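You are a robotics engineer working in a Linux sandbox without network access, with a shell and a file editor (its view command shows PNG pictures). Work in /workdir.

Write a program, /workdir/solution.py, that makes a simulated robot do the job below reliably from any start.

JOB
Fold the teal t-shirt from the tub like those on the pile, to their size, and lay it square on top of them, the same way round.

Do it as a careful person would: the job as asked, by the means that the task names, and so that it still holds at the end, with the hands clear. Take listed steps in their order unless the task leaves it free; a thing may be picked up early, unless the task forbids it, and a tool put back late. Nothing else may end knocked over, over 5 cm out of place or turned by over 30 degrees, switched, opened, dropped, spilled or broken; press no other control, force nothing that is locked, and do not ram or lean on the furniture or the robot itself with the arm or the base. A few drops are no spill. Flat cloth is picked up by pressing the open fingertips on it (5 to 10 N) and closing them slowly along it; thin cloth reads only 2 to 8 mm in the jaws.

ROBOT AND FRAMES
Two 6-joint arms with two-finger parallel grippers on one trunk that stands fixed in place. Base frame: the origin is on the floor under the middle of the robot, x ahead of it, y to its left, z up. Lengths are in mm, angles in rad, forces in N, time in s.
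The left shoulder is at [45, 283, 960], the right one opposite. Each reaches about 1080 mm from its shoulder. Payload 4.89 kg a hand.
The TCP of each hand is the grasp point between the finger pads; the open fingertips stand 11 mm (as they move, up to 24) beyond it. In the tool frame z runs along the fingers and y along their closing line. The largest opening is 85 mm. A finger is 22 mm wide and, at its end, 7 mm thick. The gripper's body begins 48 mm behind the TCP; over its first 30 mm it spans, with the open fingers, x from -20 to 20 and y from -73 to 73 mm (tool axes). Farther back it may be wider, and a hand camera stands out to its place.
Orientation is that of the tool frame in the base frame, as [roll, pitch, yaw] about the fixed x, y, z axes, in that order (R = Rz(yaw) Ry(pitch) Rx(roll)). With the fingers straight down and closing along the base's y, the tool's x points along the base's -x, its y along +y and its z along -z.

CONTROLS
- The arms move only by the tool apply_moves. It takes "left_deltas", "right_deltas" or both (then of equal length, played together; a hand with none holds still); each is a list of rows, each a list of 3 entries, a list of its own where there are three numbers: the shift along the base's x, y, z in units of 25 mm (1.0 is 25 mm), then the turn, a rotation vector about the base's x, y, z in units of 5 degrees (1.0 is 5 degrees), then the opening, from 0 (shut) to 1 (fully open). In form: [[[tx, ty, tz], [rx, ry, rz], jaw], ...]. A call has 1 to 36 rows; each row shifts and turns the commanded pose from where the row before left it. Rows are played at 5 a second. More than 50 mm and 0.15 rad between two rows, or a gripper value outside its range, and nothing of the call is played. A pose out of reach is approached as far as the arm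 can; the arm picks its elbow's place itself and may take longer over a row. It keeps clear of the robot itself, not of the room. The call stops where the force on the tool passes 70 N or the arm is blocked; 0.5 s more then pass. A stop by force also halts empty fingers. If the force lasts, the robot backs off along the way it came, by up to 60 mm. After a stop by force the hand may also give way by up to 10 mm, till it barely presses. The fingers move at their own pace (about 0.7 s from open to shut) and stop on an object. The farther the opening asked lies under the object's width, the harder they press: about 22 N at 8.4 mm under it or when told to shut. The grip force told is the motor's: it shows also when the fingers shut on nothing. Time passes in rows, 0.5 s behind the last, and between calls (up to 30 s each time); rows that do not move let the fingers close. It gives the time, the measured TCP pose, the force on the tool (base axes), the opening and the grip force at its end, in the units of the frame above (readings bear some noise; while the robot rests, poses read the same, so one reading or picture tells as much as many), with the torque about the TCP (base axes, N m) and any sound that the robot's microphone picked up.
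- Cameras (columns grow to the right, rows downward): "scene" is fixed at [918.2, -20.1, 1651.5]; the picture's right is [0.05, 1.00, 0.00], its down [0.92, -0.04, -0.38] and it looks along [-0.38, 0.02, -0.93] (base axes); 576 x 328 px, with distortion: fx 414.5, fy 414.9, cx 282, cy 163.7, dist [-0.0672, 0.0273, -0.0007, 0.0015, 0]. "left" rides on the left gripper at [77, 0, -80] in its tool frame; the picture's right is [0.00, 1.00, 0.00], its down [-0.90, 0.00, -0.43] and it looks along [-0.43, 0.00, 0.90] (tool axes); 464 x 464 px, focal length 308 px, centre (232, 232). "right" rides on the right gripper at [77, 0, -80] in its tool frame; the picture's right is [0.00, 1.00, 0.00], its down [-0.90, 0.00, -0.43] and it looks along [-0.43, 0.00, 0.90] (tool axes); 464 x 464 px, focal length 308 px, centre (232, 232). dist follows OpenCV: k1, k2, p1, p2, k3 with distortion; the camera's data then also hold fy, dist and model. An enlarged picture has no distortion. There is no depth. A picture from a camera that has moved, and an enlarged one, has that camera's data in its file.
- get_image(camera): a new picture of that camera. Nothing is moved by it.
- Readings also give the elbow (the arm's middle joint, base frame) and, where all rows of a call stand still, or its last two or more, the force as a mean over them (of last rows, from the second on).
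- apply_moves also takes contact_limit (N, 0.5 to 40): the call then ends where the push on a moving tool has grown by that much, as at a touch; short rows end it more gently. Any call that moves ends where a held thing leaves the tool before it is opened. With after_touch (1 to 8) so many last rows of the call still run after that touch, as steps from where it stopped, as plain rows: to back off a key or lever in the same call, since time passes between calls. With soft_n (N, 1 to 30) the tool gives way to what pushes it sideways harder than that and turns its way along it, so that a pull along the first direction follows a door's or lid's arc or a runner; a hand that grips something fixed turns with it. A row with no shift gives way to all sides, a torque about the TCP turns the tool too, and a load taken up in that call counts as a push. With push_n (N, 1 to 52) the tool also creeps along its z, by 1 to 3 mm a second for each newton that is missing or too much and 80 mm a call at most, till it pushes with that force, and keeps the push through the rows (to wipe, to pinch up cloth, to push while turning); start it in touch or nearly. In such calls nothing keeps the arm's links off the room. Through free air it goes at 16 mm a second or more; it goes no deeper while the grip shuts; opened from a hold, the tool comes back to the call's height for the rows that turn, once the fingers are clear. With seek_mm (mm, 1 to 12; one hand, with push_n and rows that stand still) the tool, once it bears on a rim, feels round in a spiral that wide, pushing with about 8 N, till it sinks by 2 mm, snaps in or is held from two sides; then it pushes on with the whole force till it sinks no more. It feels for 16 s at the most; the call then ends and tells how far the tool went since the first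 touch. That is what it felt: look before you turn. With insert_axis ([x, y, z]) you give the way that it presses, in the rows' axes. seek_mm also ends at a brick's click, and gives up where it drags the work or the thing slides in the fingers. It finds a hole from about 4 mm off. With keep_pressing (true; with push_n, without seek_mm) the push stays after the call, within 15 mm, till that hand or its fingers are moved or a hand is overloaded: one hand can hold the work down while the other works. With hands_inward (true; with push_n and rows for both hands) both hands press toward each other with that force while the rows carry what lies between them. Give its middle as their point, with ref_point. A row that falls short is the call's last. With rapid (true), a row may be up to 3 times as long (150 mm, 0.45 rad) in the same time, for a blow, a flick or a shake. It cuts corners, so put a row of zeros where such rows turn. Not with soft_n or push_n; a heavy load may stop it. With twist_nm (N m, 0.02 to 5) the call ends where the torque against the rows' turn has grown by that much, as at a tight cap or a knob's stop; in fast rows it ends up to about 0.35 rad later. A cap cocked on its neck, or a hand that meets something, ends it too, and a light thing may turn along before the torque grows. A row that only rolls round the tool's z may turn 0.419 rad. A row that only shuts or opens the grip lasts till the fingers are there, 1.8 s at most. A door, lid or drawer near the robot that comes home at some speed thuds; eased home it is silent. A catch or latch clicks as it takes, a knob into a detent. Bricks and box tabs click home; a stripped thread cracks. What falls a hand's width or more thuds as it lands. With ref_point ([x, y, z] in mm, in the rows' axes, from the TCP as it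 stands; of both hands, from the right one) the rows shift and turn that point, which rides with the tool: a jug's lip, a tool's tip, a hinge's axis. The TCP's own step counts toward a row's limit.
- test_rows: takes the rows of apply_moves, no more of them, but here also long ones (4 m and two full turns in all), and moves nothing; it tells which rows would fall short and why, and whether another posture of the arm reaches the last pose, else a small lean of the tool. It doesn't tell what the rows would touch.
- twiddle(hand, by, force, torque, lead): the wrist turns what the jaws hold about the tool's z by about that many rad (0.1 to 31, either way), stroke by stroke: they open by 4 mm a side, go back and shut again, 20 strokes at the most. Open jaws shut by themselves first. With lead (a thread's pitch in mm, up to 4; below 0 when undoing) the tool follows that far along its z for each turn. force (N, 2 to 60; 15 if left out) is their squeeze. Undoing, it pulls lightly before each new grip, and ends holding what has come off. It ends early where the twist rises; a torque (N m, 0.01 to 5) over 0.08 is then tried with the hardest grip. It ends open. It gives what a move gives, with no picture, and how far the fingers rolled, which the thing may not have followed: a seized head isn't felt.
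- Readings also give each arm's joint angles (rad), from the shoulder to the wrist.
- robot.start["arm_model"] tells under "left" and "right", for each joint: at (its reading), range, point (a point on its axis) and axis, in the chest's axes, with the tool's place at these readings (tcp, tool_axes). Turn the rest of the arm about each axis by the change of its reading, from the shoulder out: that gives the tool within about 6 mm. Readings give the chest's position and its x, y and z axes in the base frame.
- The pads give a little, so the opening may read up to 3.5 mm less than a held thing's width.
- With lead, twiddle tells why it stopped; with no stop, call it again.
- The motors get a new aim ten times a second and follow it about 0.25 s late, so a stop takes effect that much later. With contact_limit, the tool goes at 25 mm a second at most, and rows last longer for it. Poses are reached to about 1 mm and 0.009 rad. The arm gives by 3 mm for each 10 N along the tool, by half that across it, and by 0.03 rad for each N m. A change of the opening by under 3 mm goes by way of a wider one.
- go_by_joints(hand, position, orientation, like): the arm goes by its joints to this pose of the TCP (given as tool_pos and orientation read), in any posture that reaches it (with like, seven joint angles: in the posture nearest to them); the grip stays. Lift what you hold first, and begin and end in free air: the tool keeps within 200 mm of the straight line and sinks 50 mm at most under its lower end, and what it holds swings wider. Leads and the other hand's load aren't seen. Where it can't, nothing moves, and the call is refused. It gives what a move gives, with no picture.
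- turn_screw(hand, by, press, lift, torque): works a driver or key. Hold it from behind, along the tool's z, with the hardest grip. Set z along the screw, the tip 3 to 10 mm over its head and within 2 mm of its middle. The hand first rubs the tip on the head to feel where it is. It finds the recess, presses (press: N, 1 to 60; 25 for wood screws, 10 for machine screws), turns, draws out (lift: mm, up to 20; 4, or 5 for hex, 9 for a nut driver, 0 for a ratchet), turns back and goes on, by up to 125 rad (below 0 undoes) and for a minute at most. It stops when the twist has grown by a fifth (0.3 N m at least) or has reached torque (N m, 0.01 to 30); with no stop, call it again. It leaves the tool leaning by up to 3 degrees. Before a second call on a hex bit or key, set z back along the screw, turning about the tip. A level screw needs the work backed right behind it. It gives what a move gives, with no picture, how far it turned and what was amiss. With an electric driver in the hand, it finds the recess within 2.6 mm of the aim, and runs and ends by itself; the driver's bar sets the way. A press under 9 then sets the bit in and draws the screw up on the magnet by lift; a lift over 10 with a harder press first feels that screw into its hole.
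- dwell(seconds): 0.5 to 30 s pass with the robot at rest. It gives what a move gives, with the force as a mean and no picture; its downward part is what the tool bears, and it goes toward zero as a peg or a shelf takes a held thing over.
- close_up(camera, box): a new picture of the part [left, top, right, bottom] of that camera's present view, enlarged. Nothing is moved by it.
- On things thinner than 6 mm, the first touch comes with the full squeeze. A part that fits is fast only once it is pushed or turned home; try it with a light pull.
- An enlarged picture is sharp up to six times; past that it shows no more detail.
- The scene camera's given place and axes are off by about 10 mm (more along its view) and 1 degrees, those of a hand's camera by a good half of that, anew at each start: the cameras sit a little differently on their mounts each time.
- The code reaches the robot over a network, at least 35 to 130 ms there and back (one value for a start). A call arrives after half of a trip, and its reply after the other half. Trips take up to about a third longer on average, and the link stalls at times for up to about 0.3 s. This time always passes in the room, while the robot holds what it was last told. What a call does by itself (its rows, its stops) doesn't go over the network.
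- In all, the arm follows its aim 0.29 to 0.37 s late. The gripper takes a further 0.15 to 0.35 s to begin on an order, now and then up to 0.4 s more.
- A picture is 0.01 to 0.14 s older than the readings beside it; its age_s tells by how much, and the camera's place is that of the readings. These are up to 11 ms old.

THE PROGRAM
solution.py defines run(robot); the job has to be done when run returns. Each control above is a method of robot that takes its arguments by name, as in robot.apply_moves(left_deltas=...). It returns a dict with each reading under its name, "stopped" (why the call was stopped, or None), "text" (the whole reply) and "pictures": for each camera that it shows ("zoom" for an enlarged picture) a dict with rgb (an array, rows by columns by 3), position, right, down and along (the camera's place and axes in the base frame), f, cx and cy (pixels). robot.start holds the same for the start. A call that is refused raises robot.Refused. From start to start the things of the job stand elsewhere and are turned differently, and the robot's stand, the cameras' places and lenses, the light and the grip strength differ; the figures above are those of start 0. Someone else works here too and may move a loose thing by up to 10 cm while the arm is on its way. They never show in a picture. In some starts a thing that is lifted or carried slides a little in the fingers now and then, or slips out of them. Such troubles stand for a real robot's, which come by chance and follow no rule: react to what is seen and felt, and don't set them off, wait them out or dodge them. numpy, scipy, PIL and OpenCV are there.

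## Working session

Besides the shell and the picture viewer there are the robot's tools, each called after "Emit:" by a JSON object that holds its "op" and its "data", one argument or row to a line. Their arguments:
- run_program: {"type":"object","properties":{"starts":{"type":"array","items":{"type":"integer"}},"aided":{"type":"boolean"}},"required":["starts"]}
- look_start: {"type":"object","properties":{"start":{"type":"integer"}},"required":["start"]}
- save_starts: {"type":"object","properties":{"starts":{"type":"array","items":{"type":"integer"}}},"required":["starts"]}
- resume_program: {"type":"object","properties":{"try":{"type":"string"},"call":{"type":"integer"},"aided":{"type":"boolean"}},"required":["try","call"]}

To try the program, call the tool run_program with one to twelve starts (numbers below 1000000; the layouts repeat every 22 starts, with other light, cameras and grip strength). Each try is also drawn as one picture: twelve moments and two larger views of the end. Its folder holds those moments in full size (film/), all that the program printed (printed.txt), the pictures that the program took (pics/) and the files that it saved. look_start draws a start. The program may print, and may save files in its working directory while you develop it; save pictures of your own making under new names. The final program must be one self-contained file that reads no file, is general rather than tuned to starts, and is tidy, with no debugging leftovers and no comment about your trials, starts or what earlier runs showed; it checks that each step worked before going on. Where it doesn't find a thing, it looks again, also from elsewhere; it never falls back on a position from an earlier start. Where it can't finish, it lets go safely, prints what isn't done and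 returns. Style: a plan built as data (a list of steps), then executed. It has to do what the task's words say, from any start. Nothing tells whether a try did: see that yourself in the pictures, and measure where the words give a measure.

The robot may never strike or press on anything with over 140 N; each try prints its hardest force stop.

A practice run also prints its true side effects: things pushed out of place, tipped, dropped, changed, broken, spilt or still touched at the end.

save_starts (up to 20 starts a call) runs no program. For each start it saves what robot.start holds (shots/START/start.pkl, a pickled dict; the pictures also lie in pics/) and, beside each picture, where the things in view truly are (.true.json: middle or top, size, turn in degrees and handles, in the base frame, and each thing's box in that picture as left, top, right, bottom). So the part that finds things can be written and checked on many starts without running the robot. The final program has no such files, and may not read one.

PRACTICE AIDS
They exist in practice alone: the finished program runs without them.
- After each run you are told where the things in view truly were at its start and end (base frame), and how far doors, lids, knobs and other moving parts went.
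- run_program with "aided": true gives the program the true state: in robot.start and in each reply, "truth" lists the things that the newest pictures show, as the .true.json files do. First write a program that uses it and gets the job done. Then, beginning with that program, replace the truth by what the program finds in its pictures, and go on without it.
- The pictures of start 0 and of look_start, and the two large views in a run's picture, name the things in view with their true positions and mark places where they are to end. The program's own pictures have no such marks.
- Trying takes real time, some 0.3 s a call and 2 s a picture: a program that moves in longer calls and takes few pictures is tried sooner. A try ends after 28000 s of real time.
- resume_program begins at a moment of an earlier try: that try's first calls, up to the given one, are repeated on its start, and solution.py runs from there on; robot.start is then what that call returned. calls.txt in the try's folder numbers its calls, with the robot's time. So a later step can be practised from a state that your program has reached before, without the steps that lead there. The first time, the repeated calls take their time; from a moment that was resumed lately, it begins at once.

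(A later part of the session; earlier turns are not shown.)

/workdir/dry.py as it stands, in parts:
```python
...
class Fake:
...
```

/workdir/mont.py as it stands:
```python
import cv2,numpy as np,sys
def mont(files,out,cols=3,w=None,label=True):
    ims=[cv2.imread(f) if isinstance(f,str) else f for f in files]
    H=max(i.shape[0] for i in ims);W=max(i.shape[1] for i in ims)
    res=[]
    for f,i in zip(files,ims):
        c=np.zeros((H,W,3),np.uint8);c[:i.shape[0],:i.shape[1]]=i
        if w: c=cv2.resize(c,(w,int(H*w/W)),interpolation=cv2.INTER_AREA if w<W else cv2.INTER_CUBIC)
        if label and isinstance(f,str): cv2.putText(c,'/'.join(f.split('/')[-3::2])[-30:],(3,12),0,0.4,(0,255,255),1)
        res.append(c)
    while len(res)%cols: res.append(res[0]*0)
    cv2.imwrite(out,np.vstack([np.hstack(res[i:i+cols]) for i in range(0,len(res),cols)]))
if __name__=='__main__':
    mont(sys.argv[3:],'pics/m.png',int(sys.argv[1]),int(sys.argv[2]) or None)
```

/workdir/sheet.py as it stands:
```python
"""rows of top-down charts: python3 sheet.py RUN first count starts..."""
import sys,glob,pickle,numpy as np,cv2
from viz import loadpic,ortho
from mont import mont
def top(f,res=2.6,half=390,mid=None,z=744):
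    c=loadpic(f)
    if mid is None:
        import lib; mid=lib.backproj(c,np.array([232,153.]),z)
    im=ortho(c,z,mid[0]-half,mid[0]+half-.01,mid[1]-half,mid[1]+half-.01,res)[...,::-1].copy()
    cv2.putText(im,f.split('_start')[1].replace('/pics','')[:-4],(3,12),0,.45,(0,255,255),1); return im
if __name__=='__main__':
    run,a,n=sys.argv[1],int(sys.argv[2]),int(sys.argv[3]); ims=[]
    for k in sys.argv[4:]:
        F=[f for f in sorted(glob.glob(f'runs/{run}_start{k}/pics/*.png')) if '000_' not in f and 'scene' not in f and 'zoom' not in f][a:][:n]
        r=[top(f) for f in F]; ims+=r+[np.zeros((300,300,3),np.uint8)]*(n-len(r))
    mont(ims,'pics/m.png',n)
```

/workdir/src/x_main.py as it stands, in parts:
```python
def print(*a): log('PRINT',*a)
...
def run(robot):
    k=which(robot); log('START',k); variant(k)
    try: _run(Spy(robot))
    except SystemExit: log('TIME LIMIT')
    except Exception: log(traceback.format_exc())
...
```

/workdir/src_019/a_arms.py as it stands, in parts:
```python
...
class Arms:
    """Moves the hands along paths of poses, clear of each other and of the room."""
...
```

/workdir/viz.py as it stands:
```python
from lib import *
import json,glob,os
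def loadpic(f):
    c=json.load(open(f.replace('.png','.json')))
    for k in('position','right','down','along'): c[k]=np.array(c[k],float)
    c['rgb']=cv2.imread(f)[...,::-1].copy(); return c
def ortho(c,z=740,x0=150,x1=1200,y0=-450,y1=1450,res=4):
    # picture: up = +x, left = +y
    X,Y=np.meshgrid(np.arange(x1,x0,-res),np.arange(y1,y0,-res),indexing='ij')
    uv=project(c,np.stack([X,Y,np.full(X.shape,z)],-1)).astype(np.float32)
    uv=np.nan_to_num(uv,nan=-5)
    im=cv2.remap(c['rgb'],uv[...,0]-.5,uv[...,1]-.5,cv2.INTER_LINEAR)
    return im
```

```bash
cd /workdir; grep -h -o 'hardest at [0-9]* N' runs/017_start*/log.txt | sort | uniq -c; python3 - <<'E'
import sys; sys.argv=['x']
exec(open('dry.py').read().split("if __name__")[0])
for k in (0,7,19):
    f=Fake(k,script); f.stage=''; f.col=1; f.i=0
    def log(*a):
        t=' '.join(map(str,a))
        if t.startswith('STAGE'): f.stage=t[6:]; f.i=0
    S.log=log
    mv=S.Arms.move
    def move(a,paths,*x,**kw):
        if kw.get('contact_limit')==15: print(k,f.stage[:12],[np.round(p).astype(int).tolist() for p in paths['left'][::2]])
        return mv(a,paths,*x,**kw)
    S.Arms.move=move; S.run(f); S.Arms.move=mv
E
for k in 13 1 3 20 19 0; do grep -A3 'STAGE put the pile back' runs/021_start$k/log.txt | grep '^#' | head -3| sed 's/.*(\[\[/[[/'; grep -B6 'STAGE put the pile back' runs/021_start$k/log.txt | grep -o "\[('red.*\])\]" | head -1; grep -A9 'STAGE put the pile back' runs/021_start$k/log.txt | grep -o "\[('red.*\])\]" | head -1; done
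```

```text
      6 hardest at 70 N
0 call 12 feel the table ['feel_table', 'carry_out'] {('left', 'low')} [535. 380. 751.] [ 430. -355. 1103.]
0 bring the pi [[471, 929, 732, 92, 0, -3], [478, 811, 732, 87, 0, -3], [475, 694, 732, 83, 0, -3], [463, 577, 732, 78, -1, -3]]
0 put the pile [[415, 357, 732, 78, 1, 3], [446, 473, 732, 83, 0, 3], [467, 590, 732, 87, 0, 3], [479, 709, 732, 92, 0, 3]]
7 call 12 feel the table ['feel_table', 'carry_out'] {('left', 'low')} [625. 630. 751.] [ 430. -105. 1102.]
7 bring the pi [[502, 1249, 734, 98, -2, 15], [528, 1052, 732, 91, 0, -3], [532, 866, 732, 85, 0, -3], [513, 679, 732, 78, -1, -3]]
7 put the pile [[470, 466, 732, 78, 1, 3], [513, 648, 732, 85, 0, 3], [535, 832, 732, 91, 0, 3], [534, 1019, 732, 98, 0, 3]]
19 call 12 feel the table ['feel_table', 'carry_out'] {('left', 'low')} [535. 180. 751.] [ 430. -555. 1113.]
19 bring the pi [[416, 787, 732, 75, -1, -3], [397, 695, 732, 86, 0, -3], [394, 602, 732, 96, 0, -3], [408, 508, 732, 107, 1, -3]]
19 put the pile [[473, 283, 732, 106, -1, 3], [417, 371, 732, 96, 0, 3], [379, 466, 732, 86, 0, 3], [358, 568, 732, 75, 1, 3]]
[[574,467,783],[536,388,797],[525,491,800],[547,404,804],[601,379,782]],823,0.27)
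[[574,467,783],[536,388,797],[525,491,800],[547,404,804],[601,379,782]],823,0.27)
[[613,924,783],[636,840,797],[560,910,800],[634,859,803],[692,876,775]],822,0.27)
[('red', [499.0, 454.0, 771.0], -113.0, [215.0, 244.0, 21.0]), ('yel', [506.0, 453.0, 750.0], -116.0, [215.0, 244.0, 21.0])]
[('red', [568.0, 841.0, 771.0], -73.0, [215.0, 244.0, 21.0]), ('yel', [577.0, 847.0, 750.0], -75.0, [215.0, 244.0, 21.0])]
[[544,448,788],[495,379,784],[496,473,795],[492,354,800],[540,340,769]],824,0.27)
[[544,448,788],[495,379,784],[496,473,795],[492,354,800],[540,340,769]],824,0.27)
[[516,945,787],[543,865,784],[468,920,795],[563,847,797],[594,876,759]],824,0.27)
[('red', [444.0, 445.0, 771.0], -114.0, [215.0, 244.0, 21.0]), ('yel', [452.0, 445.0, 750.0], -116.0, [215.0, 244.0, 21.0])]
[('red', [470.0, 833.0, 771.0], -61.0, [215.0, 244.0, 21.0]), ('yel', [478.0, 836.0, 750.0], -63.0, [215.0, 244.0, 21.0])]
[[548,433,783],[520,331,785],[494,422,795],[496,357,812],[553,357,782]],820,0.28)
[[548,433,783],[520,331,785],[494,422,795],[496,357,812],[553,357,782]],820,0.28)
[[513,871,783],[553,773,785],[477,829,795],[518,779,812],[563,811,778]],820,0.28)
[('red', [444.0, 415.0, 771.0], -103.0, [215.0, 244.0, 21.0]), ('yel', [453.0, 408.0, 750.0], -106.0, [215.0, 244.0, 21.0])]
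[('red', [447.0, 770.0, 771.0], -68.0, [215.0, 244.0, 21.0]), ('yel', [457.0, 774.0, 750.0], -70.0, [215.0, 244.0, 21.0])]
[[572,501,783],[481,325,791],[503,486,800],[465,379,808],[559,416,774]],821,0.27)
[[572,501,783],[481,325,791],[503,486,800],[465,379,808],[559,416,774]],821,0.27)
[[528,883,766],[537,689,789],[480,841,799],[498,728,808],[561,806,770]],821,0.27)
[('red', [434.0, 436.0, 771.0], -104.0, [215.0, 244.0, 21.0]), ('yel', [443.0, 431.0, 750.0], -107.0, [215.0, 244.0, 21.0])]
[('red', [444.0, 743.0, 771.0], -76.0, [215.0, 244.0, 21.0]), ('yel', [453.0, 749.0, 750.0], -77.0, [215.0, 244.0, 21.0])]
[[468,491,783],[507,332,786],[444,419,790],[450,397,810],[535,436,782]],827,0.28)
[[468,491,783],[507,332,786],[444,419,790],[450,397,810],[535,436,782]],827,0.28)
[[480,781,781],[442,622,786],[426,728,789],[423,707,809],[516,701,780]],825,0.27)
[('red', [426.0, 392.0, 771.0], -74.0, [215.0, 244.0, 21.0])]
[('red', [393.0, 689.0, 771.0], -100.0, [215.0, 244.0, 21.0])]
[[543,466,786],[482,328,753],[471,507,798],[470,384,795],[531,396,783]],815,0.28)
[[543,466,786],[482,333,750],[471,507,798],[470,384,795],[531,396,783]],815,0.28)
[[573,884,786],[560,723,759],[491,899,798],[532,781,794],[585,812,783]],814,0.28)
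[('red', [432.0, 468.0, 771.0], -104.0, [215.0, 244.0, 21.0]), ('yel', [441.0, 462.0, 750.0], -107.0, [215.0, 244.0, 21.0])]
[('red', [466.0, 830.0, 771.0], -85.0, [215.0, 244.0, 21.0]), ('yel', [481.0, 832.0, 750.0], -86.0, [215.0, 244.0, 21.0])]
```

```bash
cd /workdir; cat > flat.py <<'E'
"""the picture just before the first fold"""
import sys,glob,cv2,numpy as np
from sheet import top; from mont import mont
run=sys.argv[1]; ims=[]
for k in sys.argv[2:]:
    F=[f for f in sorted(glob.glob(f'runs/{run}_start{k}/pics/*.png')) if '000_' not in f]
    z=[i for i,f in enumerate(F) if 'zoom' in f]
    f=F[z[0]-2] if z else F[-1]; ims.append(top(f,1.7,335))
mont(ims,'pics/m.png',4)
E
python3 flat.py 021 0 1 3 5 7 8 9 12 13 19 20
```

```text
(no output)
```

View /workdir/pics/m.png

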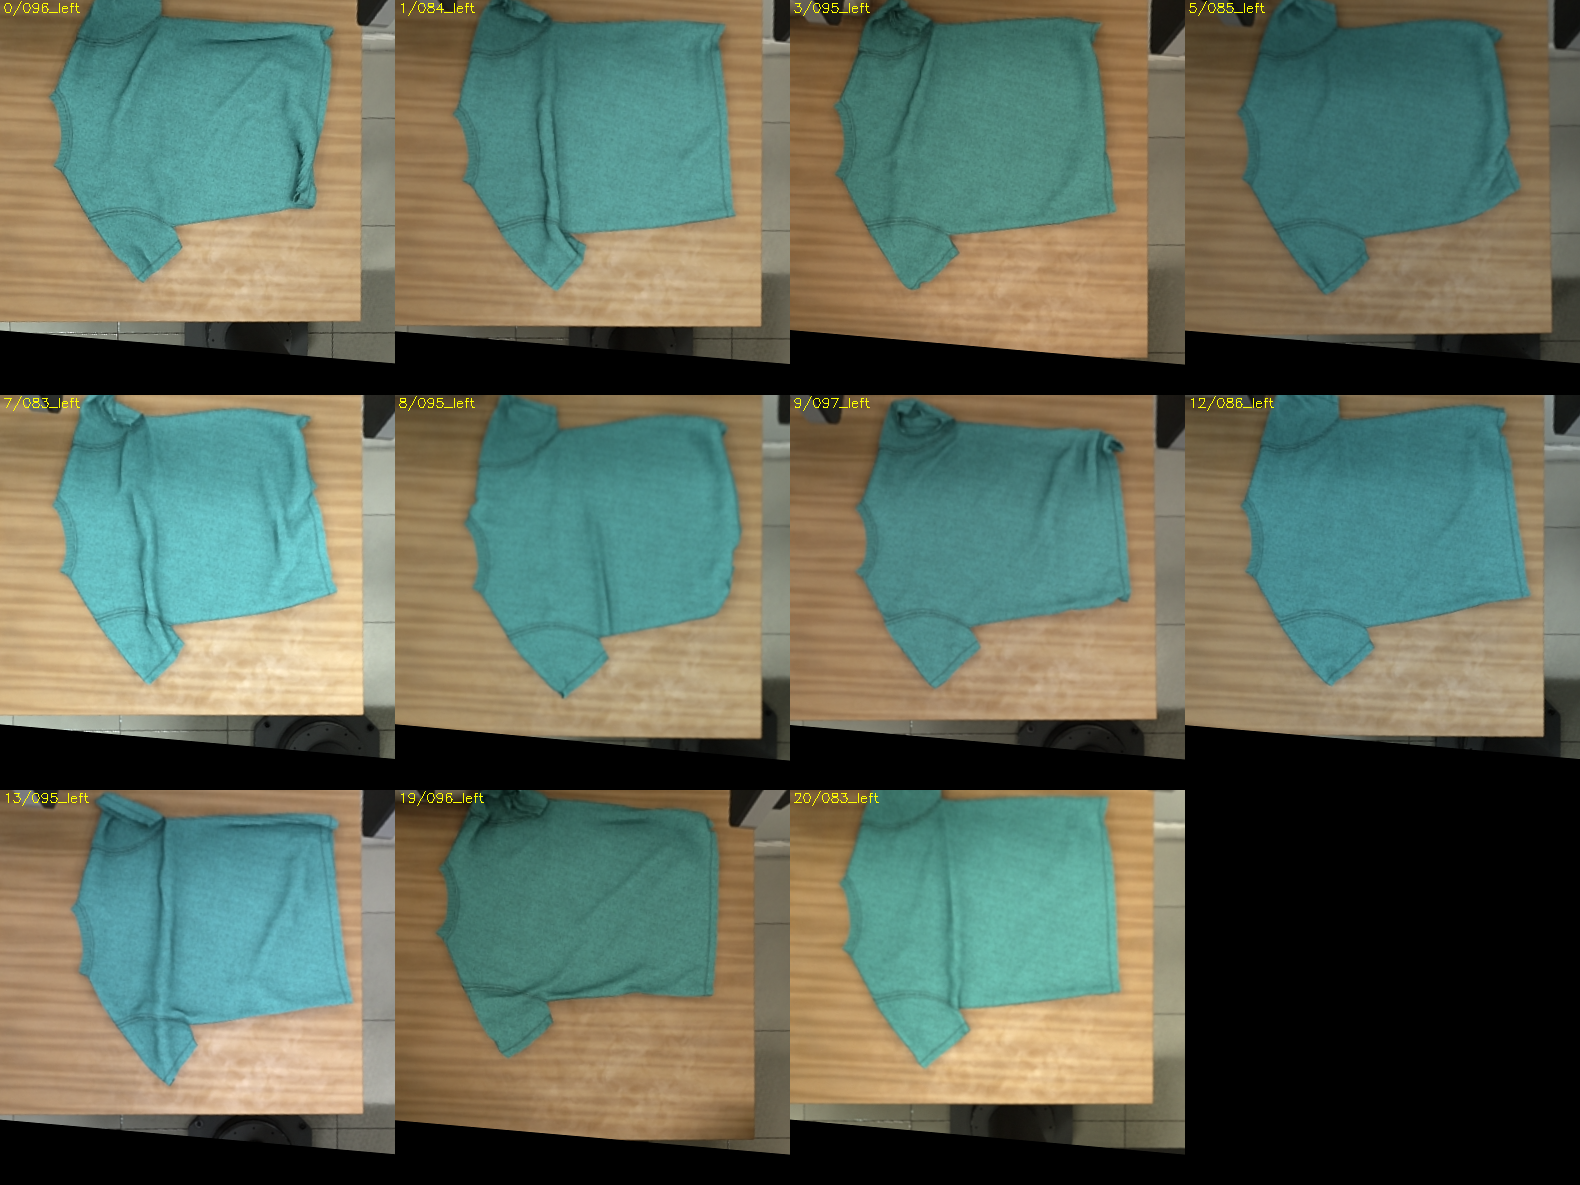

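```bash
cd /workdir; for k in 0 1 7 19; do grep -A8 'STAGE slide the tub' runs/021_start$k/log.txt | grep '^#' | cut -c1-110 | sed -n 3,7p; done; python3 - <<'E'
import re,glob,ast,numpy as np
for f in sorted(glob.glob('runs/0[12]*_start*/log.txt')):
    prev=None
    for l in open(f):
        if 'push_n' in l: break
        m=re.search(r'\((\[\[.*\]\]),\d+,[\d.]+\)',l)
        if m:
            c=np.array(ast.literal_eval(m[1]))
            if prev is not None and np.linalg.norm((c-prev)[:,:2],axis=1).min()>15: print(f,l[:60],(c-prev).mean(0))
            prev=c
E
ls shots | sort -n | tr '\n' ' '
```

```text
#25 t=36.0 real=79 n=7 l=[442,226,845] F=[0,-1,0] w=47.3  ([[820,-47,742],[780,31,741],[896,85,741],[750,-40,7
#26 t=38.9 real=84 n=4 contact_limit l=[441,226,789] F=[-1,1,0] w=47.3  ([[820,-47,742],[780,31,741],[896,85,7
#27 t=40.8 real=87 n=2 l=[441,226,789] F=[1,0,0] w=3.0  ([[820,-47,742],[780,31,741],[896,85,741],[750,-40,742
#28 t=45.2 real=96 n=18 l=[824,496,790] F=[1,-1,0] w=3.0  ([[820,-47,742],[780,31,741],[896,85,741],[750,-40,7
#29 t=47.5 real=101 n=5 l=[823,496,890] F=[1,0,0] w=34.1  ([[820,-47,742],[780,31,741],[896,85,741],[750,-40,7
#25 t=36.3 real=67 n=6 l=[426,180,844] F=[0,0,1] w=47.1  ([[745,-59,742],[747,28,741],[875,20,741],[687,-21,74
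#26 t=39.2 real=72 n=4 contact_limit l=[427,179,789] F=[0,0,-1] w=47.1  ([[745,-59,742],[747,28,741],[875,20,7
#27 t=41.4 real=75 n=2 l=[427,179,789] F=[0,-1,0] w=2.8  ([[745,-59,742],[747,28,741],[875,20,741],[687,-21,74
#28 t=45.7 real=89 n=18 l=[824,447,790] F=[0,0,1] w=2.8  ([[745,-59,742],[747,28,741],[875,20,741],[687,-21,74
#29 t=47.9 real=91 n=5 l=[823,446,891] F=[0,0,-1] w=34.0  ([[745,-59,742],[747,28,741],[875,20,741],[687,-21,7
#25 t=37.4 real=80 n=13 l=[527,224,846] F=[-1,0,0] w=47.2  ([[836,204,742],[842,291,741],[969,276,741],[779,24
#26 t=40.3 real=85 n=4 contact_limit l=[523,223,790] F=[0,1,0] w=47.2  ([[836,204,742],[842,291,741],[969,276,
#27 t=42.0 real=90 n=2 l=[523,223,790] F=[1,-1,0] w=3.4  ([[836,204,742],[842,291,741],[969,276,741],[779,246,
#28 t=46.9 real=100 n=21 l=[912,701,790] F=[-3,2,4] w=2.9  ([[836,204,742],[842,291,741],[969,276,741],[779,24
#29 t=50.1 real=105 n=5 l=[911,701,890] F=[0,0,0] w=34.1  ([[836,204,742],[842,291,741],[969,276,741],[779,246
#25 t=35.7 real=72 n=5 l=[321,-146,842] F=[0,0,1] w=47.0  ([[734,-270,741],[711,-185,741],[835,-156,741],[667,
#26 t=38.5 real=77 n=4 contact_limit l=[320,-148,790] F=[0,0,0] w=47.0  ([[734,-270,741],[711,-185,741],[835,-
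#27 t=40.5 real=81 n=2 l=[320,-148,790] F=[0,1,0] w=2.9  ([[734,-270,741],[711,-185,741],[835,-156,741],[667,-
#28 t=45.4 real=94 n=21 l=[774,296,791] F=[0,-1,-1] w=2.9  ([[734,-270,741],[711,-185,741],[835,-156,741],[667
#29 t=47.5 real=99 n=5 l=[773,296,890] F=[0,1,0] w=34.2  ([[734,-270,741],[711,-185,741],[835,-156,741],[667,-
0 1 2 3 4 5 6 7 8 9 10 11 12 13 14 15 16 17 18 19 20 21 22 23 
```

Emit:
{"op": "save_starts", "data": {
  "starts": [24,26,28,29,31,32,33,36,37,38,39,40,41,42,43,44,45,47,49,52]
}}

```text
shots/24: start.pkl, pics/000_scene.true.json, pics/000_right.true.json, pics/000_left.true.json
shots/26: start.pkl, pics/000_scene.true.json, pics/000_right.true.json, pics/000_left.true.json
shots/28: start.pkl, pics/000_scene.true.json, pics/000_right.true.json, pics/000_left.true.json
shots/29: start.pkl, pics/000_scene.true.json, pics/000_right.true.json, pics/000_left.true.json
shots/31: start.pkl, pics/000_scene.true.json, pics/000_right.true.json, pics/000_left.true.json
shots/32: start.pkl, pics/000_scene.true.json, pics/000_right.true.json, pics/000_left.true.json
shots/33: start.pkl, pics/000_scene.true.json, pics/000_right.true.json, pics/000_left.true.json
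shots/36: start.pkl, pics/000_scene.true.json, pics/000_right.true.json, pics/000_left.true.json
shots/37: start.pkl, pics/000_scene.true.json, pics/000_right.true.json, pics/000_left.true.json
shots/38: start.pkl, pics/000_scene.true.json, pics/000_right.true.json, pics/000_left.true.json
shots/39: start.pkl, pics/000_scene.true.json, pics/000_right.true.json, pics/000_left.true.json
shots/40: start.pkl, pics/000_scene.true.json, pics/000_right.true.json, pics/000_left.true.json
shots/41: start.pkl, pics/000_scene.true.json, pics/000_right.true.json, pics/000_left.true.json
shots/42: start.pkl, pics/000_scene.true.json, pics/000_right.true.json, pics/000_left.true.json
shots/43: start.pkl, pics/000_scene.true.json, pics/000_right.true.json, pics/000_left.true.json
shots/44: start.pkl, pics/000_scene.true.json, pics/000_right.true.json, pics/000_left.true.json
shots/45: start.pkl, pics/000_scene.true.json, pics/000_right.true.json, pics/000_left.true.json
shots/47: start.pkl, pics/000_scene.true.json, pics/000_right.true.json, pics/000_left.true.json
shots/49: start.pkl, pics/000_scene.true.json, pics/000_right.true.json, pics/000_left.true.json
shots/52: start.pkl, pics/000_scene.true.json, pics/000_right.true.json, pics/000_left.true.json
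```

```bash
cd /workdir; ls; ls src; wc -l src/*; cat mk.sh; cat src/a_arms.py
```

```text
dry.py
e1.py
e2.py
fake.py
films.py
flat.py
gap.py
guard_m.pkl
keep
lib.py
lib2.py
log.txt
mk.sh
mont.py
pics
runs
sheet.py
shots
sol_011.py
solution.py
src
src_011
src_015
src_018
src_019
start0
t_cal.py
t_cls.py
t_guard.py
t_guard2.py
t_map.py
t_opt.py
tb.pkl
viz.py
zs.py
a_arms.py
b_sight.py
c_table.py
d_cloth.py
dev.py
e_job.py
f_plan.py
x_fold.py
x_guard.py
x_look.py
x_main.py
x_push.py
x_survey.py
x_unfold.py
  264 src/a_arms.py
  137 src/b_sight.py
  103 src/c_table.py
  118 src/d_cloth.py
   31 src/dev.py
  469 src/e_job.py
   50 src/f_plan.py
  113 src/x_fold.py
   20 src/x_guard.py
    6 src/x_look.py
   58 src/x_main.py
   13 src/x_push.py
   35 src/x_survey.py
   69 src/x_unfold.py
 1486 total
#!/bin/bash
cd /workdir/src; cat "$@" > ../solution.py
"""Unfold a crumpled t-shirt, fold it like those on the pile and lay it on top of them."""
from itertools import product

import cv2
import numpy as np
from scipy import ndimage
from scipy.optimize import least_squares
from scipy.spatial.transform import Rotation

LEFT, RIGHT = HANDS = "left", "right"
SIDE = {LEFT: 1, RIGHT: -1}
UP = np.array([0.0, 0.0, 1.0])


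class Trouble(Exception):
    """A step did not work."""


def unit(v):
    v = np.asarray(v, float)
    return v / np.linalg.norm(v)


def heading(degrees):
    return np.stack([np.cos(np.radians(degrees)), np.sin(np.radians(degrees))], axis=-1)


def bearing(v):
    return np.degrees(np.arctan2(np.asarray(v)[..., 1], np.asarray(v)[..., 0]))


def left_of(v):
    return np.array([-v[1], v[0]])


def nearest_turn(angle, to, period=360.0):
    return to + (angle - to + period / 2) % period - period / 2


def dot(a, b):
    return (a * b).sum(axis=-1)


class Box:
    """A rectangle on the table: its middle, the unit vector along it, its length and its width."""

    def __init__(self, middle, way, length=0.0, width=0.0):
        self.middle, self.way, self.length, self.width = np.array(middle, float), unit(way), length, width

    def point(self, along, across=0.0):
        return self.middle + along * self.way + across * left_of(self.way)

    def local(self, points):
        return (np.asarray(points) - self.middle) @ np.stack([self.way, left_of(self.way)], axis=1)

    def distance(self, points):
        return np.linalg.norm((abs(self.local(points)) - (self.length / 2, self.width / 2)).clip(0), axis=-1)


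# ---------------------------------------------------------------- arms
# A pose is [x, y, z, yaw, lean_x, lean_y]: the place of the shut fingertips, which point down,
# are turned by yaw and then lean by so many degrees toward x and y. They close across the yaw's
# heading, and the hand's camera sits behind it.

ARM_FOOT = {LEFT: np.array([60.0, 420.0, 960.0]), RIGHT: np.array([60.0, -420.0, 960.0])}
UPPER_ARM, FOREARM, WRIST_STEP, ARM_SIDESTEP, TOOL_LENGTH = 425.0, 392.0, 100.0, 134.0, 266.0
SHUT_TIPS = 24.0            # how far the shut fingertips stand beyond the TCP
LINK_BALLS = [(65, 2), (62, 6), (60, 2), (48, 7), (45, 2), (45, 2)]     # radius and number, link by link
HAND_BALLS = np.array([[0, 0, -224, 42], [0, 0, -184, 42], [0, 0, -144, 42],
                       [0, 45, -86, 28], [0, -45, -86, 28], [77, 0, -112, 28]], float)
RADII = np.r_[np.repeat(*zip(*LINK_BALLS)), HAND_BALLS[:, 3]]
BRISK, CARRY, GENTLE = 95.0, 45.0, 25.0     # mm a row
STILL = [[0, 0, 0], [0, 0, 0]]


def pose(xy, z, yaw, lean=(0.0, 0.0)):
    return np.array([xy[0], xy[1], z, yaw, lean[0], lean[1]], float)


def raised(p, by):
    return p + np.array([0, 0, by, 0, 0, 0])


def tool_turn(p):
    lean = Rotation.from_rotvec(p[..., [5, 4, 3]] * (1, -1, 0), degrees=True)
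    return lean * Rotation.from_rotvec(p[..., 3:4] * UP, degrees=True) * Rotation.from_euler("y", np.pi)


def outward(hand, xy):
    return unit(np.asarray(xy[:2]) - ARM_FOOT[hand][:2])


def wrist_yaw(hand, xy, yaw, period=360.0):
    """Of the equal yaws, the one nearest the middle of the wrist's range."""
    return nearest_turn(yaw, bearing(outward(hand, xy)) + 12 * SIDE[hand], period)


class Posture:
    """How an arm stands for each of many poses: its stretch, its wrist's twist and balls that fill it."""

    def __init__(self, hand, poses):
        poses = np.atleast_2d(poses)
        axes = tool_turn(poses).as_matrix()
        fingers, foot = axes[..., 2], ARM_FOOT[hand]
        self.wrist = poses[:, :3] - TOOL_LENGTH * fingers
        reach = self.wrist - foot
        radius = np.hypot(reach[:, 0], reach[:, 1]).clip(ARM_SIDESTEP)
        swing = bearing(reach) + SIDE[hand] * np.degrees(np.arcsin(ARM_SIDESTEP / radius))
        ahead = np.c_[heading(swing), 0 * swing]
        inward = SIDE[hand] * np.cross(ahead, UP)
        pitch = np.arctan2(dot(fingers, ahead), -fingers[:, 2])[:, None]
        step = np.cos(pitch) * ahead + np.sin(pitch) * UP
        out, up = dot(reach - WRIST_STEP * step, ahead).clip(1), (reach - WRIST_STEP * step)[:, 2]
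        span = np.hypot(out, up)
        self.stretch = span / (UPPER_ARM + FOREARM)
        twist = np.degrees(np.arctan2(-dot(axes[..., 1], step), -dot(axes[..., 0], step)))
        self.twist = nearest_turn(twist, poses[:, 3] - swing)
        rise = (np.arctan2(up, out) + np.arccos(
            ((span ** 2 + UPPER_ARM ** 2 - FOREARM ** 2) / (2 * span * UPPER_ARM)).clip(-1, 1)))[:, None]
        shoulder = foot + ARM_SIDESTEP * inward
        elbow = shoulder + UPPER_ARM * (np.cos(rise) * ahead + np.sin(rise) * UP)
        knuckle = self.wrist - WRIST_STEP * step
        joints = [foot, shoulder, elbow, elbow - ARM_SIDESTEP * inward, knuckle - ARM_SIDESTEP * inward, knuckle, self.wrist]
        balls = [a + (b - a) * (k + 1) / n for a, b, (_, n) in zip(joints, joints[1:], LINK_BALLS) for k in range(n)]
        self.balls = np.stack(balls + [poses[:, :3] + axes @ ball[:3] for ball in HAND_BALLS], axis=1)


def in_reach(hand, p):
    return 0.22 < Posture(hand, p).stretch[0] < 0.965


def eased(n):
    """Speeds for n rows that start softly and end more softly still."""
    return np.minimum(np.arange(1, n + 1) / 2, np.arange(n, 0, -1) ** 1.5 / 5).clip(0, 1)


class Arms:
    """Moves the hands along paths of poses, clear of each other and of the room."""

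    def __init__(self, robot):
        self.robot = robot
        self.now = robot.start
        self.jaw = {h: min(1.0, self.now[h + "_width"] / 85.0) for h in HANDS}
        self.floor, self.wall, self.blocks = 0.0, 1e4, {}

    def at(self, hand):
        turn = Rotation.from_euler("xyz", self.now[hand + "_orientation"])
        fingers = turn.apply(UP)
        tips = self.now[hand + "_tool_pos"] + SHUT_TIPS * fingers
        lean = fingers[:2] / max(1e-9, np.hypot(*fingers[:2])) * np.degrees(np.arccos(min(1, -fingers[2])))
        p = pose(tips, tips[2], 0, lean)
        p[3] = -(tool_turn(p).inv() * turn).as_rotvec(degrees=True)[2]
        twist = Posture(hand, p).twist[0]
        p[3] += nearest_turn(twist, 0) - twist
        return p

    def width(self, hand):
        return self.now[hand + "_width"]

    def strain(self, pairs):
        """How badly each pair of poses breaks the arms' limits or comes too near to anything."""
        flat = pairs.reshape(-1, 2, 6)
        left, right = postures = [Posture(hand, flat[:, k]) for k, hand in enumerate(HANDS)]
        a, b = left.balls.astype(np.float32), right.balls.astype(np.float32)
        apart = np.sqrt((dot(a, a)[:, :, None] + dot(b, b)[:, None] - 2 * a @ b.transpose(0, 2, 1)).clip(0))
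        faults = [(50 - (apart - (RADII[:, None] + RADII).astype(np.float32)).min(axis=(1, 2))) / 5]
        for k, arm in enumerate(postures):
            balls, radii = arm.balls[:, -10:], RADII[-10:]
            free = np.minimum(balls[..., 2] - self.floor, self.wall - 25 - balls[..., 0])
            for box, top in self.blocks.values():
                free = np.minimum(free, np.hypot(box.distance(balls[..., :2]), (balls[..., 2] - top).clip(0)) - 5)
            faults += [(arm.stretch - 0.96) / 0.005, (0.25 - arm.stretch) / 0.01, (180 - arm.wrist[:, 0]) / 8,
                       (abs(arm.twist) - 162) / 2, (np.hypot(*flat[:, k, 4:].T) - 60) / 2, (14 - (free - radii).min(axis=1)) / 2]
        return (np.clip(faults, 0, None) ** 2).sum(axis=0).reshape(pairs.shape[:-2])

    def settle(self, wishes, moving, pinching=False):
        """Turns and leans the moving hands as little as frees them of strain. wishes holds options
        of stations of pose pairs; gives the best option. A pinch keeps both fingertips level."""
        chance = np.random.default_rng(0)
        best, moving = wishes.copy(), np.array([h in moving for h in HANDS])
        for spread in np.geomspace(24, 1.5, 16):
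            nudges = chance.normal(size=(40, 1, 1, 2, 3)) * moving[:, None] * (chance.random((40, 1, 1, 2, 1)) < 0.7)
            nudges[0] = 0
            trials = best + np.concatenate([0 * nudges, spread * nudges], axis=-1)
            if pinching:
                first = trials[:, :, 0]
                level = heading(first[..., 3])
                first[..., moving, 4:] = (level * dot(first[..., 4:], level)[..., None])[..., moving, :]
            change = trials - wishes
            others = np.pad(best - wishes, [(0, 0), (1, 1), (0, 0), (0, 0)], "edge")
            strain = self.strain(trials)
            cost = strain + (change ** 2 + (change - others[:, :-2]) ** 2 + (change - others[:, 2:]) ** 2).sum(axis=(-1, -2)) / 400
            pick = cost.argmin(axis=0)[None]
            best = np.take_along_axis(trials, pick[..., None, None], axis=0)[0]
        option = cost.min(axis=0).sum(axis=1).argmin()
        return best[option], np.take_along_axis(strain, pick, axis=0)[0, option].max()

    def paired(self, paths):
        """The hands' paths side by side; a hand whose path has ended, or that has none, waits."""
        count = max(len(path) for path in paths.values())
        return np.stack([(list(paths.get(h, [])) + [paths.get(h, [self.at(h)])[-1]] * count)[:count] for h in HANDS], axis=1)

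    def plan(self, routes):
        """The handiest of several routes that begin with a pinch, with either side of each hand ahead."""
        options = []
        for route in routes:
            for halves in product((-90, 90), repeat=len(route)):
                turned = {}
                for (hand, path), half in zip(route.items(), halves):
                    path = np.array(path)
                    yaw = (path[:, 3].min() + path[:, 3].max()) / 2
                    path[:, 3] += wrist_yaw(hand, path[:, :2].mean(axis=0), yaw - half, 180) + half - yaw
                    turned[hand] = path
                options.append(self.paired(turned))
        best, strain = self.settle(np.array(options), routes[0], pinching=True)
        if strain > 30:
            raise Trouble("the hands cannot get at the cloth")
        return {h: list(best[:, HANDS.index(h)]) for h in routes[0]}

    def play(self, rows, **options):
        for first in range(0, len(next(iter(rows.values()))), 36):
            part = {h: r[first:first + 36] for h, r in rows.items()}
            self.now = self.robot.apply_moves(**{h + "_deltas": r for h, r in part.items()}, **options)
            self.jaw.update({h: r[-1][2] for h, r in part.items()})
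            if self.now["stopped"]:
                break
        return self.now["stopped"]

    def move(self, paths, pace=CARRY, jaw=None, release=None, exact=False, **options):
        """Takes each hand through its poses, all in step, easing in and out. jaw sets openings on
        the way. release opens hands that far before they start, and keeps it for the first leg."""
        release = release or {}
        jaw = {**self.jaw, **release, **(jaw or {})}
        corners = self.paired({h: [self.at(h), *path] for h, path in paths.items()})
        per_row = np.array([pace] * 3 + [7.5 * max(1.0, pace / CARRY)] * 3)

        def durations(way):
            return np.linalg.norm((np.diff(way, axis=0) / per_row).reshape(-1, 4, 3), axis=2).max(axis=1) + 1e-3

        pieces = (durations(corners) * pace // 170).astype(int) + 1
        way = np.concatenate([corners[:1]] + [np.linspace(a, b, n + 1)[1:] for a, b, n in zip(corners, corners[1:], pieces)])
        if not exact and self.strain(way[1:]).max() > 1:
            way[1:] = self.settle(way[None, 1:], paths)[0]
        marks = np.r_[0, np.cumsum(durations(way))]
        n = int(marks[-1]) + 2
        while eased(n).sum() < marks[-1]:
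            n += 1
        times = np.r_[0, np.cumsum(eased(n))] / eased(n).sum() * marks[-1]
        rows = {}
        for hand in paths:
            steps = np.stack([np.interp(times, marks, column) for column in way[:, HANDS.index(hand)].T], axis=1)
            turns = tool_turn(steps)
            shifts = np.diff(steps[:, :3] - SHUT_TIPS * turns.apply(UP), axis=0) / 25
            rolls = (turns[1:] * turns[:-1].inv()).as_rotvec(degrees=True) / 5
            early = float(release.get(hand, jaw[hand]))
            openings = np.where((times[:-1] < marks[pieces[0]]) & (len(pieces) > 1), early, float(jaw[hand]))
            rows[hand] = [STILL + [early]] * bool(release) + [
                list(row) for row in zip(shifts.tolist(), rolls.tolist(), openings.tolist())]
        if pace > CARRY:
            options["rapid"] = True
        return self.play(rows, **options)

    def set_jaws(self, jaw):
        return self.play({h: [STILL + [float(j)]] * 2 for h, j in jaw.items()})
```

```bash
cd /workdir; cat src/b_sight.py src/c_table.py
```

```text
# ---------------------------------------------------------------- pictures

CAMERA_IN_TOOL = np.array([77.0, 0.0, -80.0 - SHUT_TIPS])
CLEAR_RAY = np.array([-0.2, 0.0, 0.98])     # the middle of what the fingers leave free, in tool axes


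def look_pose(hand, xy, z, height, yaw):
    """A pose from which the hand's camera, so high over z, has xy in the clear part of its view."""
    for lean in range(-8, 50, 2):
        p = pose(xy, z, wrist_yaw(hand, xy, yaw), heading(yaw) * min(lean, 0) + outward(hand, xy) * max(lean, 0))
        turn = tool_turn(p)
        ray = turn.apply(CLEAR_RAY)
        p[:3] += ray * height / ray[2] - turn.apply(CAMERA_IN_TOOL)
        if in_reach(hand, p):
            break
    return p


class View:
    """A hand camera's picture. mount is the camera's small turn (degrees) and shift on its bracket."""

    def __init__(self, picture, mount):
        self.rgb = np.ascontiguousarray(picture["rgb"])
        self.f, self.middle = picture["f"], np.array([picture["cx"], picture["cy"]]) - 0.5
        self.told_axes = np.stack([picture["right"], picture["down"], picture["along"]], axis=1)
        self.told_place = np.array(picture["position"], float)
        self.mount = mount
        rows, columns = np.indices(self.rgb.shape[:2]) / len(self.rgb)
        self.clear = ((rows < 0.58) | (abs(columns - 0.5) < 0.22)) & (rows < 0.95)
        self.features = None

    def placed(self, mount):
        return (self.told_place + self.told_axes @ mount[3:],
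                self.told_axes @ Rotation.from_rotvec(mount[:3], degrees=True).as_matrix())

    def pixels(self, points):
        place, axes = self.placed(self.mount)
        local = (points - place) @ axes
        return (self.f * local[..., :2] / np.maximum(local[..., 2:], 1e-3) + self.middle).clip(-1e4, 1e4)

    def find_features(self):
        if self.features is None:
            sift = cv2.SIFT_create(1500, contrastThreshold=0.008)
            spots, looks = sift.detectAndCompute(cv2.cvtColor(self.rgb, cv2.COLOR_RGB2GRAY), self.clear.astype(np.uint8))
            pixels = np.array([s.pt for s in spots]).reshape(-1, 2) - 0.25
            self.features = np.c_[(pixels - self.middle) / self.f, np.ones(len(pixels))], looks
        return self.features


def calibrate(views, mount):
    """Fits one camera's mount so that the views' rays meet, and gives the points where they do."""
    pairs = []
    for i, one in enumerate(views):
        for j, other in enumerate(views[:i]):
            (rays_a, looks_a), (rays_b, looks_b) = one.find_features(), other.find_features()
            if len(rays_a) > 1 and len(rays_b) > 1 and (one.mount is mount or other.mount is mount):
                pairs += [(i, j, *rays_a[best.queryIdx], *rays_b[best.trainIdx])
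                          for best, second in cv2.BFMatcher().knnMatch(looks_a, looks_b, k=2)
                          if best.distance < 0.8 * second.distance]
    if len(pairs) < 60:
        raise Trouble("the pictures show too little in common")

    def meet(trial, pairs):
        places, axes = map(np.array, zip(*[v.placed(trial if v.mount is mount else v.mount) for v in views]))
        i, j = pairs[:, :2].astype(int).T
        a, b = np.einsum("nij,nj->ni", axes[i], pairs[:, 2:5]), np.einsum("nij,nj->ni", axes[j], pairs[:, 5:])
        normal, base = np.cross(a, b), places[j] - places[i]
        size = (normal ** 2).sum(axis=1) + 1e-12
        along = (np.cross(base, b) * normal).sum(axis=1) / size
        return (base * normal).sum(axis=1) / np.sqrt(size), places[i] + a * along[:, None]

    pairs = np.array(pairs)
    miss, points = meet(np.zeros(6), pairs)
    pairs = pairs[(abs(miss) < 25) & (points[:, 2] > 400) & (points[:, 2] < 1000)]
    likely = np.array([0.6, 0.6, 0.6, 5, 5, 5])
    mount[:] = least_squares(lambda m: np.r_[meet(m, pairs)[0], m / likely], np.zeros(6), loss="cauchy", f_scale=1.5).x
    miss, points = meet(mount, pairs)
    return points[abs(miss) < 1.5]


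def tint(rgb):
    """Red and blue against green, as logarithms: the same in light and shade."""
    level = np.log(np.asarray(rgb, np.float32) + 3)
    return level[..., [0, 2]] - level[..., [1]]


class Chart:
    """A level plane seen from straight above, in cells of so many mm."""

    def __init__(self, low, high, z, cell):
        self.low, self.cell, self.z = np.array(low, float), cell, z
        self.xy = self.low + cell * np.stack(np.indices(np.ceil((np.array(high) - self.low) / cell).astype(int)), axis=-1)

    def draw(self, view):
        """The view's colours on the plane, and which cells it sees."""
        pixels = view.pixels(np.dstack([self.xy, np.full(self.xy.shape[:2], self.z)])).astype(np.float32)
        rgb = cv2.remap(cv2.GaussianBlur(view.rgb, (0, 0), 0.6), pixels, None, cv2.INTER_LINEAR)
        return rgb, cv2.remap(view.clear.astype(np.uint8), pixels, None, cv2.INTER_NEAREST) > 0

    def outline(self, mask):
        rings = cv2.findContours(mask.astype(np.uint8), cv2.RETR_EXTERNAL, cv2.CHAIN_APPROX_NONE)[0]
        return self.low + self.cell * max(rings, key=len)[:, 0, ::-1]

    def area(self, mask):
        return mask.sum() * self.cell ** 2

    def value(self, grid, points):
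        cells = (np.asarray(points, float) - self.low) / self.cell
        return ndimage.map_coordinates(grid.astype(np.float32), np.moveaxis(np.atleast_2d(cells), -1, 0), order=1)


def disc(radius):
    return cv2.getStructuringElement(cv2.MORPH_ELLIPSE, (2 * radius + 1, 2 * radius + 1))


def opened(mask, radius):
    return cv2.morphologyEx(mask.astype(np.uint8), cv2.MORPH_OPEN, disc(radius)) > 0


def closed(mask, radius):
    return cv2.morphologyEx(mask.astype(np.uint8), cv2.MORPH_CLOSE, disc(radius)) > 0


def largest(mask):
    labels, count = ndimage.label(mask)
    if not count:
        return mask
    return ndimage.binary_fill_holes(labels == 1 + np.argmax(np.bincount(labels.ravel())[1:]))


def hull_of(mask):
    hull = np.zeros(mask.shape, np.uint8)
    if mask.any():
        cv2.fillConvexPoly(hull, cv2.convexHull(np.argwhere(mask)[:, ::-1].astype(np.int32)), 1)
    return hull > 0


TUB_HEIGHT = 70.0


def is_teal(rgb):
    red, blue = np.moveaxis(tint(rgb), -1, 0)
    return (red < -0.3) & (blue > -0.35) & (blue < 0.2)


def is_red(rgb):
    red, blue = np.moveaxis(tint(rgb), -1, 0)
    return (red > 0.6) & (blue > -0.45)


def warmth(rgb):
    return -np.diff(tint(rgb), axis=-1)[..., 0]


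def box_round(outline, way):
    """The rectangle that fits an outline's four sides, with its length about along way."""
    turn = nearest_turn(cv2.minAreaRect(outline.astype(np.float32))[2], bearing(way), 90)
    box = Box(outline.mean(axis=0), heading(turn))
    for _ in range(3):
        local = box.local(outline)
        low, high = np.percentile(local, [3, 97], axis=0)
        local -= (low + high) / 2
        half, places, slopes = (high - low) / 2, np.zeros((2, 2)), []
        for axis in (0, 1):
            for k, sign in enumerate((-1, 1)):
                side = local[(sign * local[:, axis] > half[axis] / 2) & (abs(local[:, 1 - axis]) < 0.8 * half[1 - axis])]
                if len(side) < 5:
                    raise Trouble("an outline has no four sides")
                places[axis, k] = np.median(side[:, axis])
                slopes.append(np.polyfit(side[:, 1 - axis], side[:, axis], 1)[0] * (1 if axis else -1))
        turn += np.degrees(np.arctan(np.median(slopes)))
        box = Box(box.point(*((low + high) / 2 + places.mean(axis=1))), heading(turn), *(places[:, 1] - places[:, 0]))
    return box


class Table:
    """The table as the first views show it: its height and edges, and about where things are on it."""

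    def __init__(self, views, points):
        heights = np.arange(400.0, 1000.0)
        self.z = heights[np.exp(-((points[:, 2:] - heights) / 4) ** 2).sum(axis=0).argmax()]
        self.chart = chart = Chart((100, -600), (1300, 1600), self.z, 5)
        drawn = [chart.draw(v) for v in views]
        seen = np.sum([sees for _, sees in drawn], axis=0)
        colours = np.concatenate([rgb[sees] for rgb, sees in drawn])
        warm = warmth(colours[~is_red(colours)])
        self.wood = np.median(warm[warm > (np.percentile(warm, 10) + np.percentile(warm, 90)) / 2])

        def share(test):
            return np.sum([test(rgb) & sees for rgb, sees in drawn], axis=0) / np.maximum(seen, 1)

        self.bare = share(self.is_wood) > 0.49
        top = largest(opened(self.bare | (share(is_red) > 0.5), 4))
        if chart.area(top) < 3e5:
            raise Trouble("the table was not found")
        x, y = np.where(top[..., None], chart.xy, np.nan).transpose(2, 0, 1)
        columns, rows = top.sum(axis=0) > 40, top.sum(axis=1) > 40
        self.low = np.array([np.median(np.nanmin(x[:, columns], axis=0)), np.percentile(np.nanmin(y[rows], axis=1), 30)])
        self.high = np.array([np.percentile(np.nanmax(x[:, columns], axis=0), 70), np.median(np.nanmax(y[rows], axis=1))])
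        on = self.holds(chart.xy, 5)
        teal, red = on & (share(is_teal) > 0.5), on & (share(is_red) > 0.5)
        pale = on & (share(self.is_pale) > 0.5)
        blobs = {"shirt": largest(opened(teal, 1)), "pile": largest(opened(red, 1)), "tub": largest(opened(pale, 9))}
        self.places = {name: chart.xy[blob].mean(axis=0) for name, blob in blobs.items() if chart.area(blob) > 8000}
        movable = cv2.dilate((blobs["shirt"] | blobs["tub"]).astype(np.uint8), disc(14)) > 0
        self.taken = opened(on & (seen > 0) & ~self.bare & ~movable, 2)

    def is_wood(self, rgb):
        return (warmth(rgb) > self.wood - 0.26) & ~is_red(rgb)

    def is_pale(self, rgb):
        return (warmth(rgb) <= self.wood - 0.26) & (warmth(rgb) > self.wood - 0.72) & ~is_teal(rgb)

    def holds(self, xy, margin=0.0):
        return ((xy > self.low + margin) & (xy < self.high - margin)).all(axis=-1)


def find_tub(table, view, near, way):
    """The tub's rim, from a view above it."""
    chart = Chart(near - 320, near + 320, table.z + TUB_HEIGHT, 2)
    rgb, sees = chart.draw(view)
    eye = view.placed(view.mount)[0]
    behind = eye[:2] + (chart.xy - eye[:2]) * (eye[2] - table.z) / (eye[2] - chart.z)
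    rim = largest(opened(table.is_pale(rgb) & sees & table.holds(behind, 10), 10))
    if chart.area(rim) < 20000:
        raise Trouble("the tub was not found")
    return box_round(chart.outline(rim), way)


def find_pile(view, near, z):
    """The pile's top at its height: a box that runs toward the collar."""
    chart = Chart(near - 300, near + 300, z, 1.5)
    rgb, sees = chart.draw(view)
    top = hull_of(largest(closed(opened(closed(is_red(rgb), 3) & sees, 1), 16)))
    printed = chart.xy[ndimage.binary_erosion(top, iterations=6) & (tint(rgb)[..., 0] < 0.4)]
    if chart.area(top) < 20000 or len(printed) < 50:
        raise Trouble("the pile was not found")
    return box_round(chart.outline(top), chart.xy[top].mean(axis=0) - printed.mean(axis=0))
```

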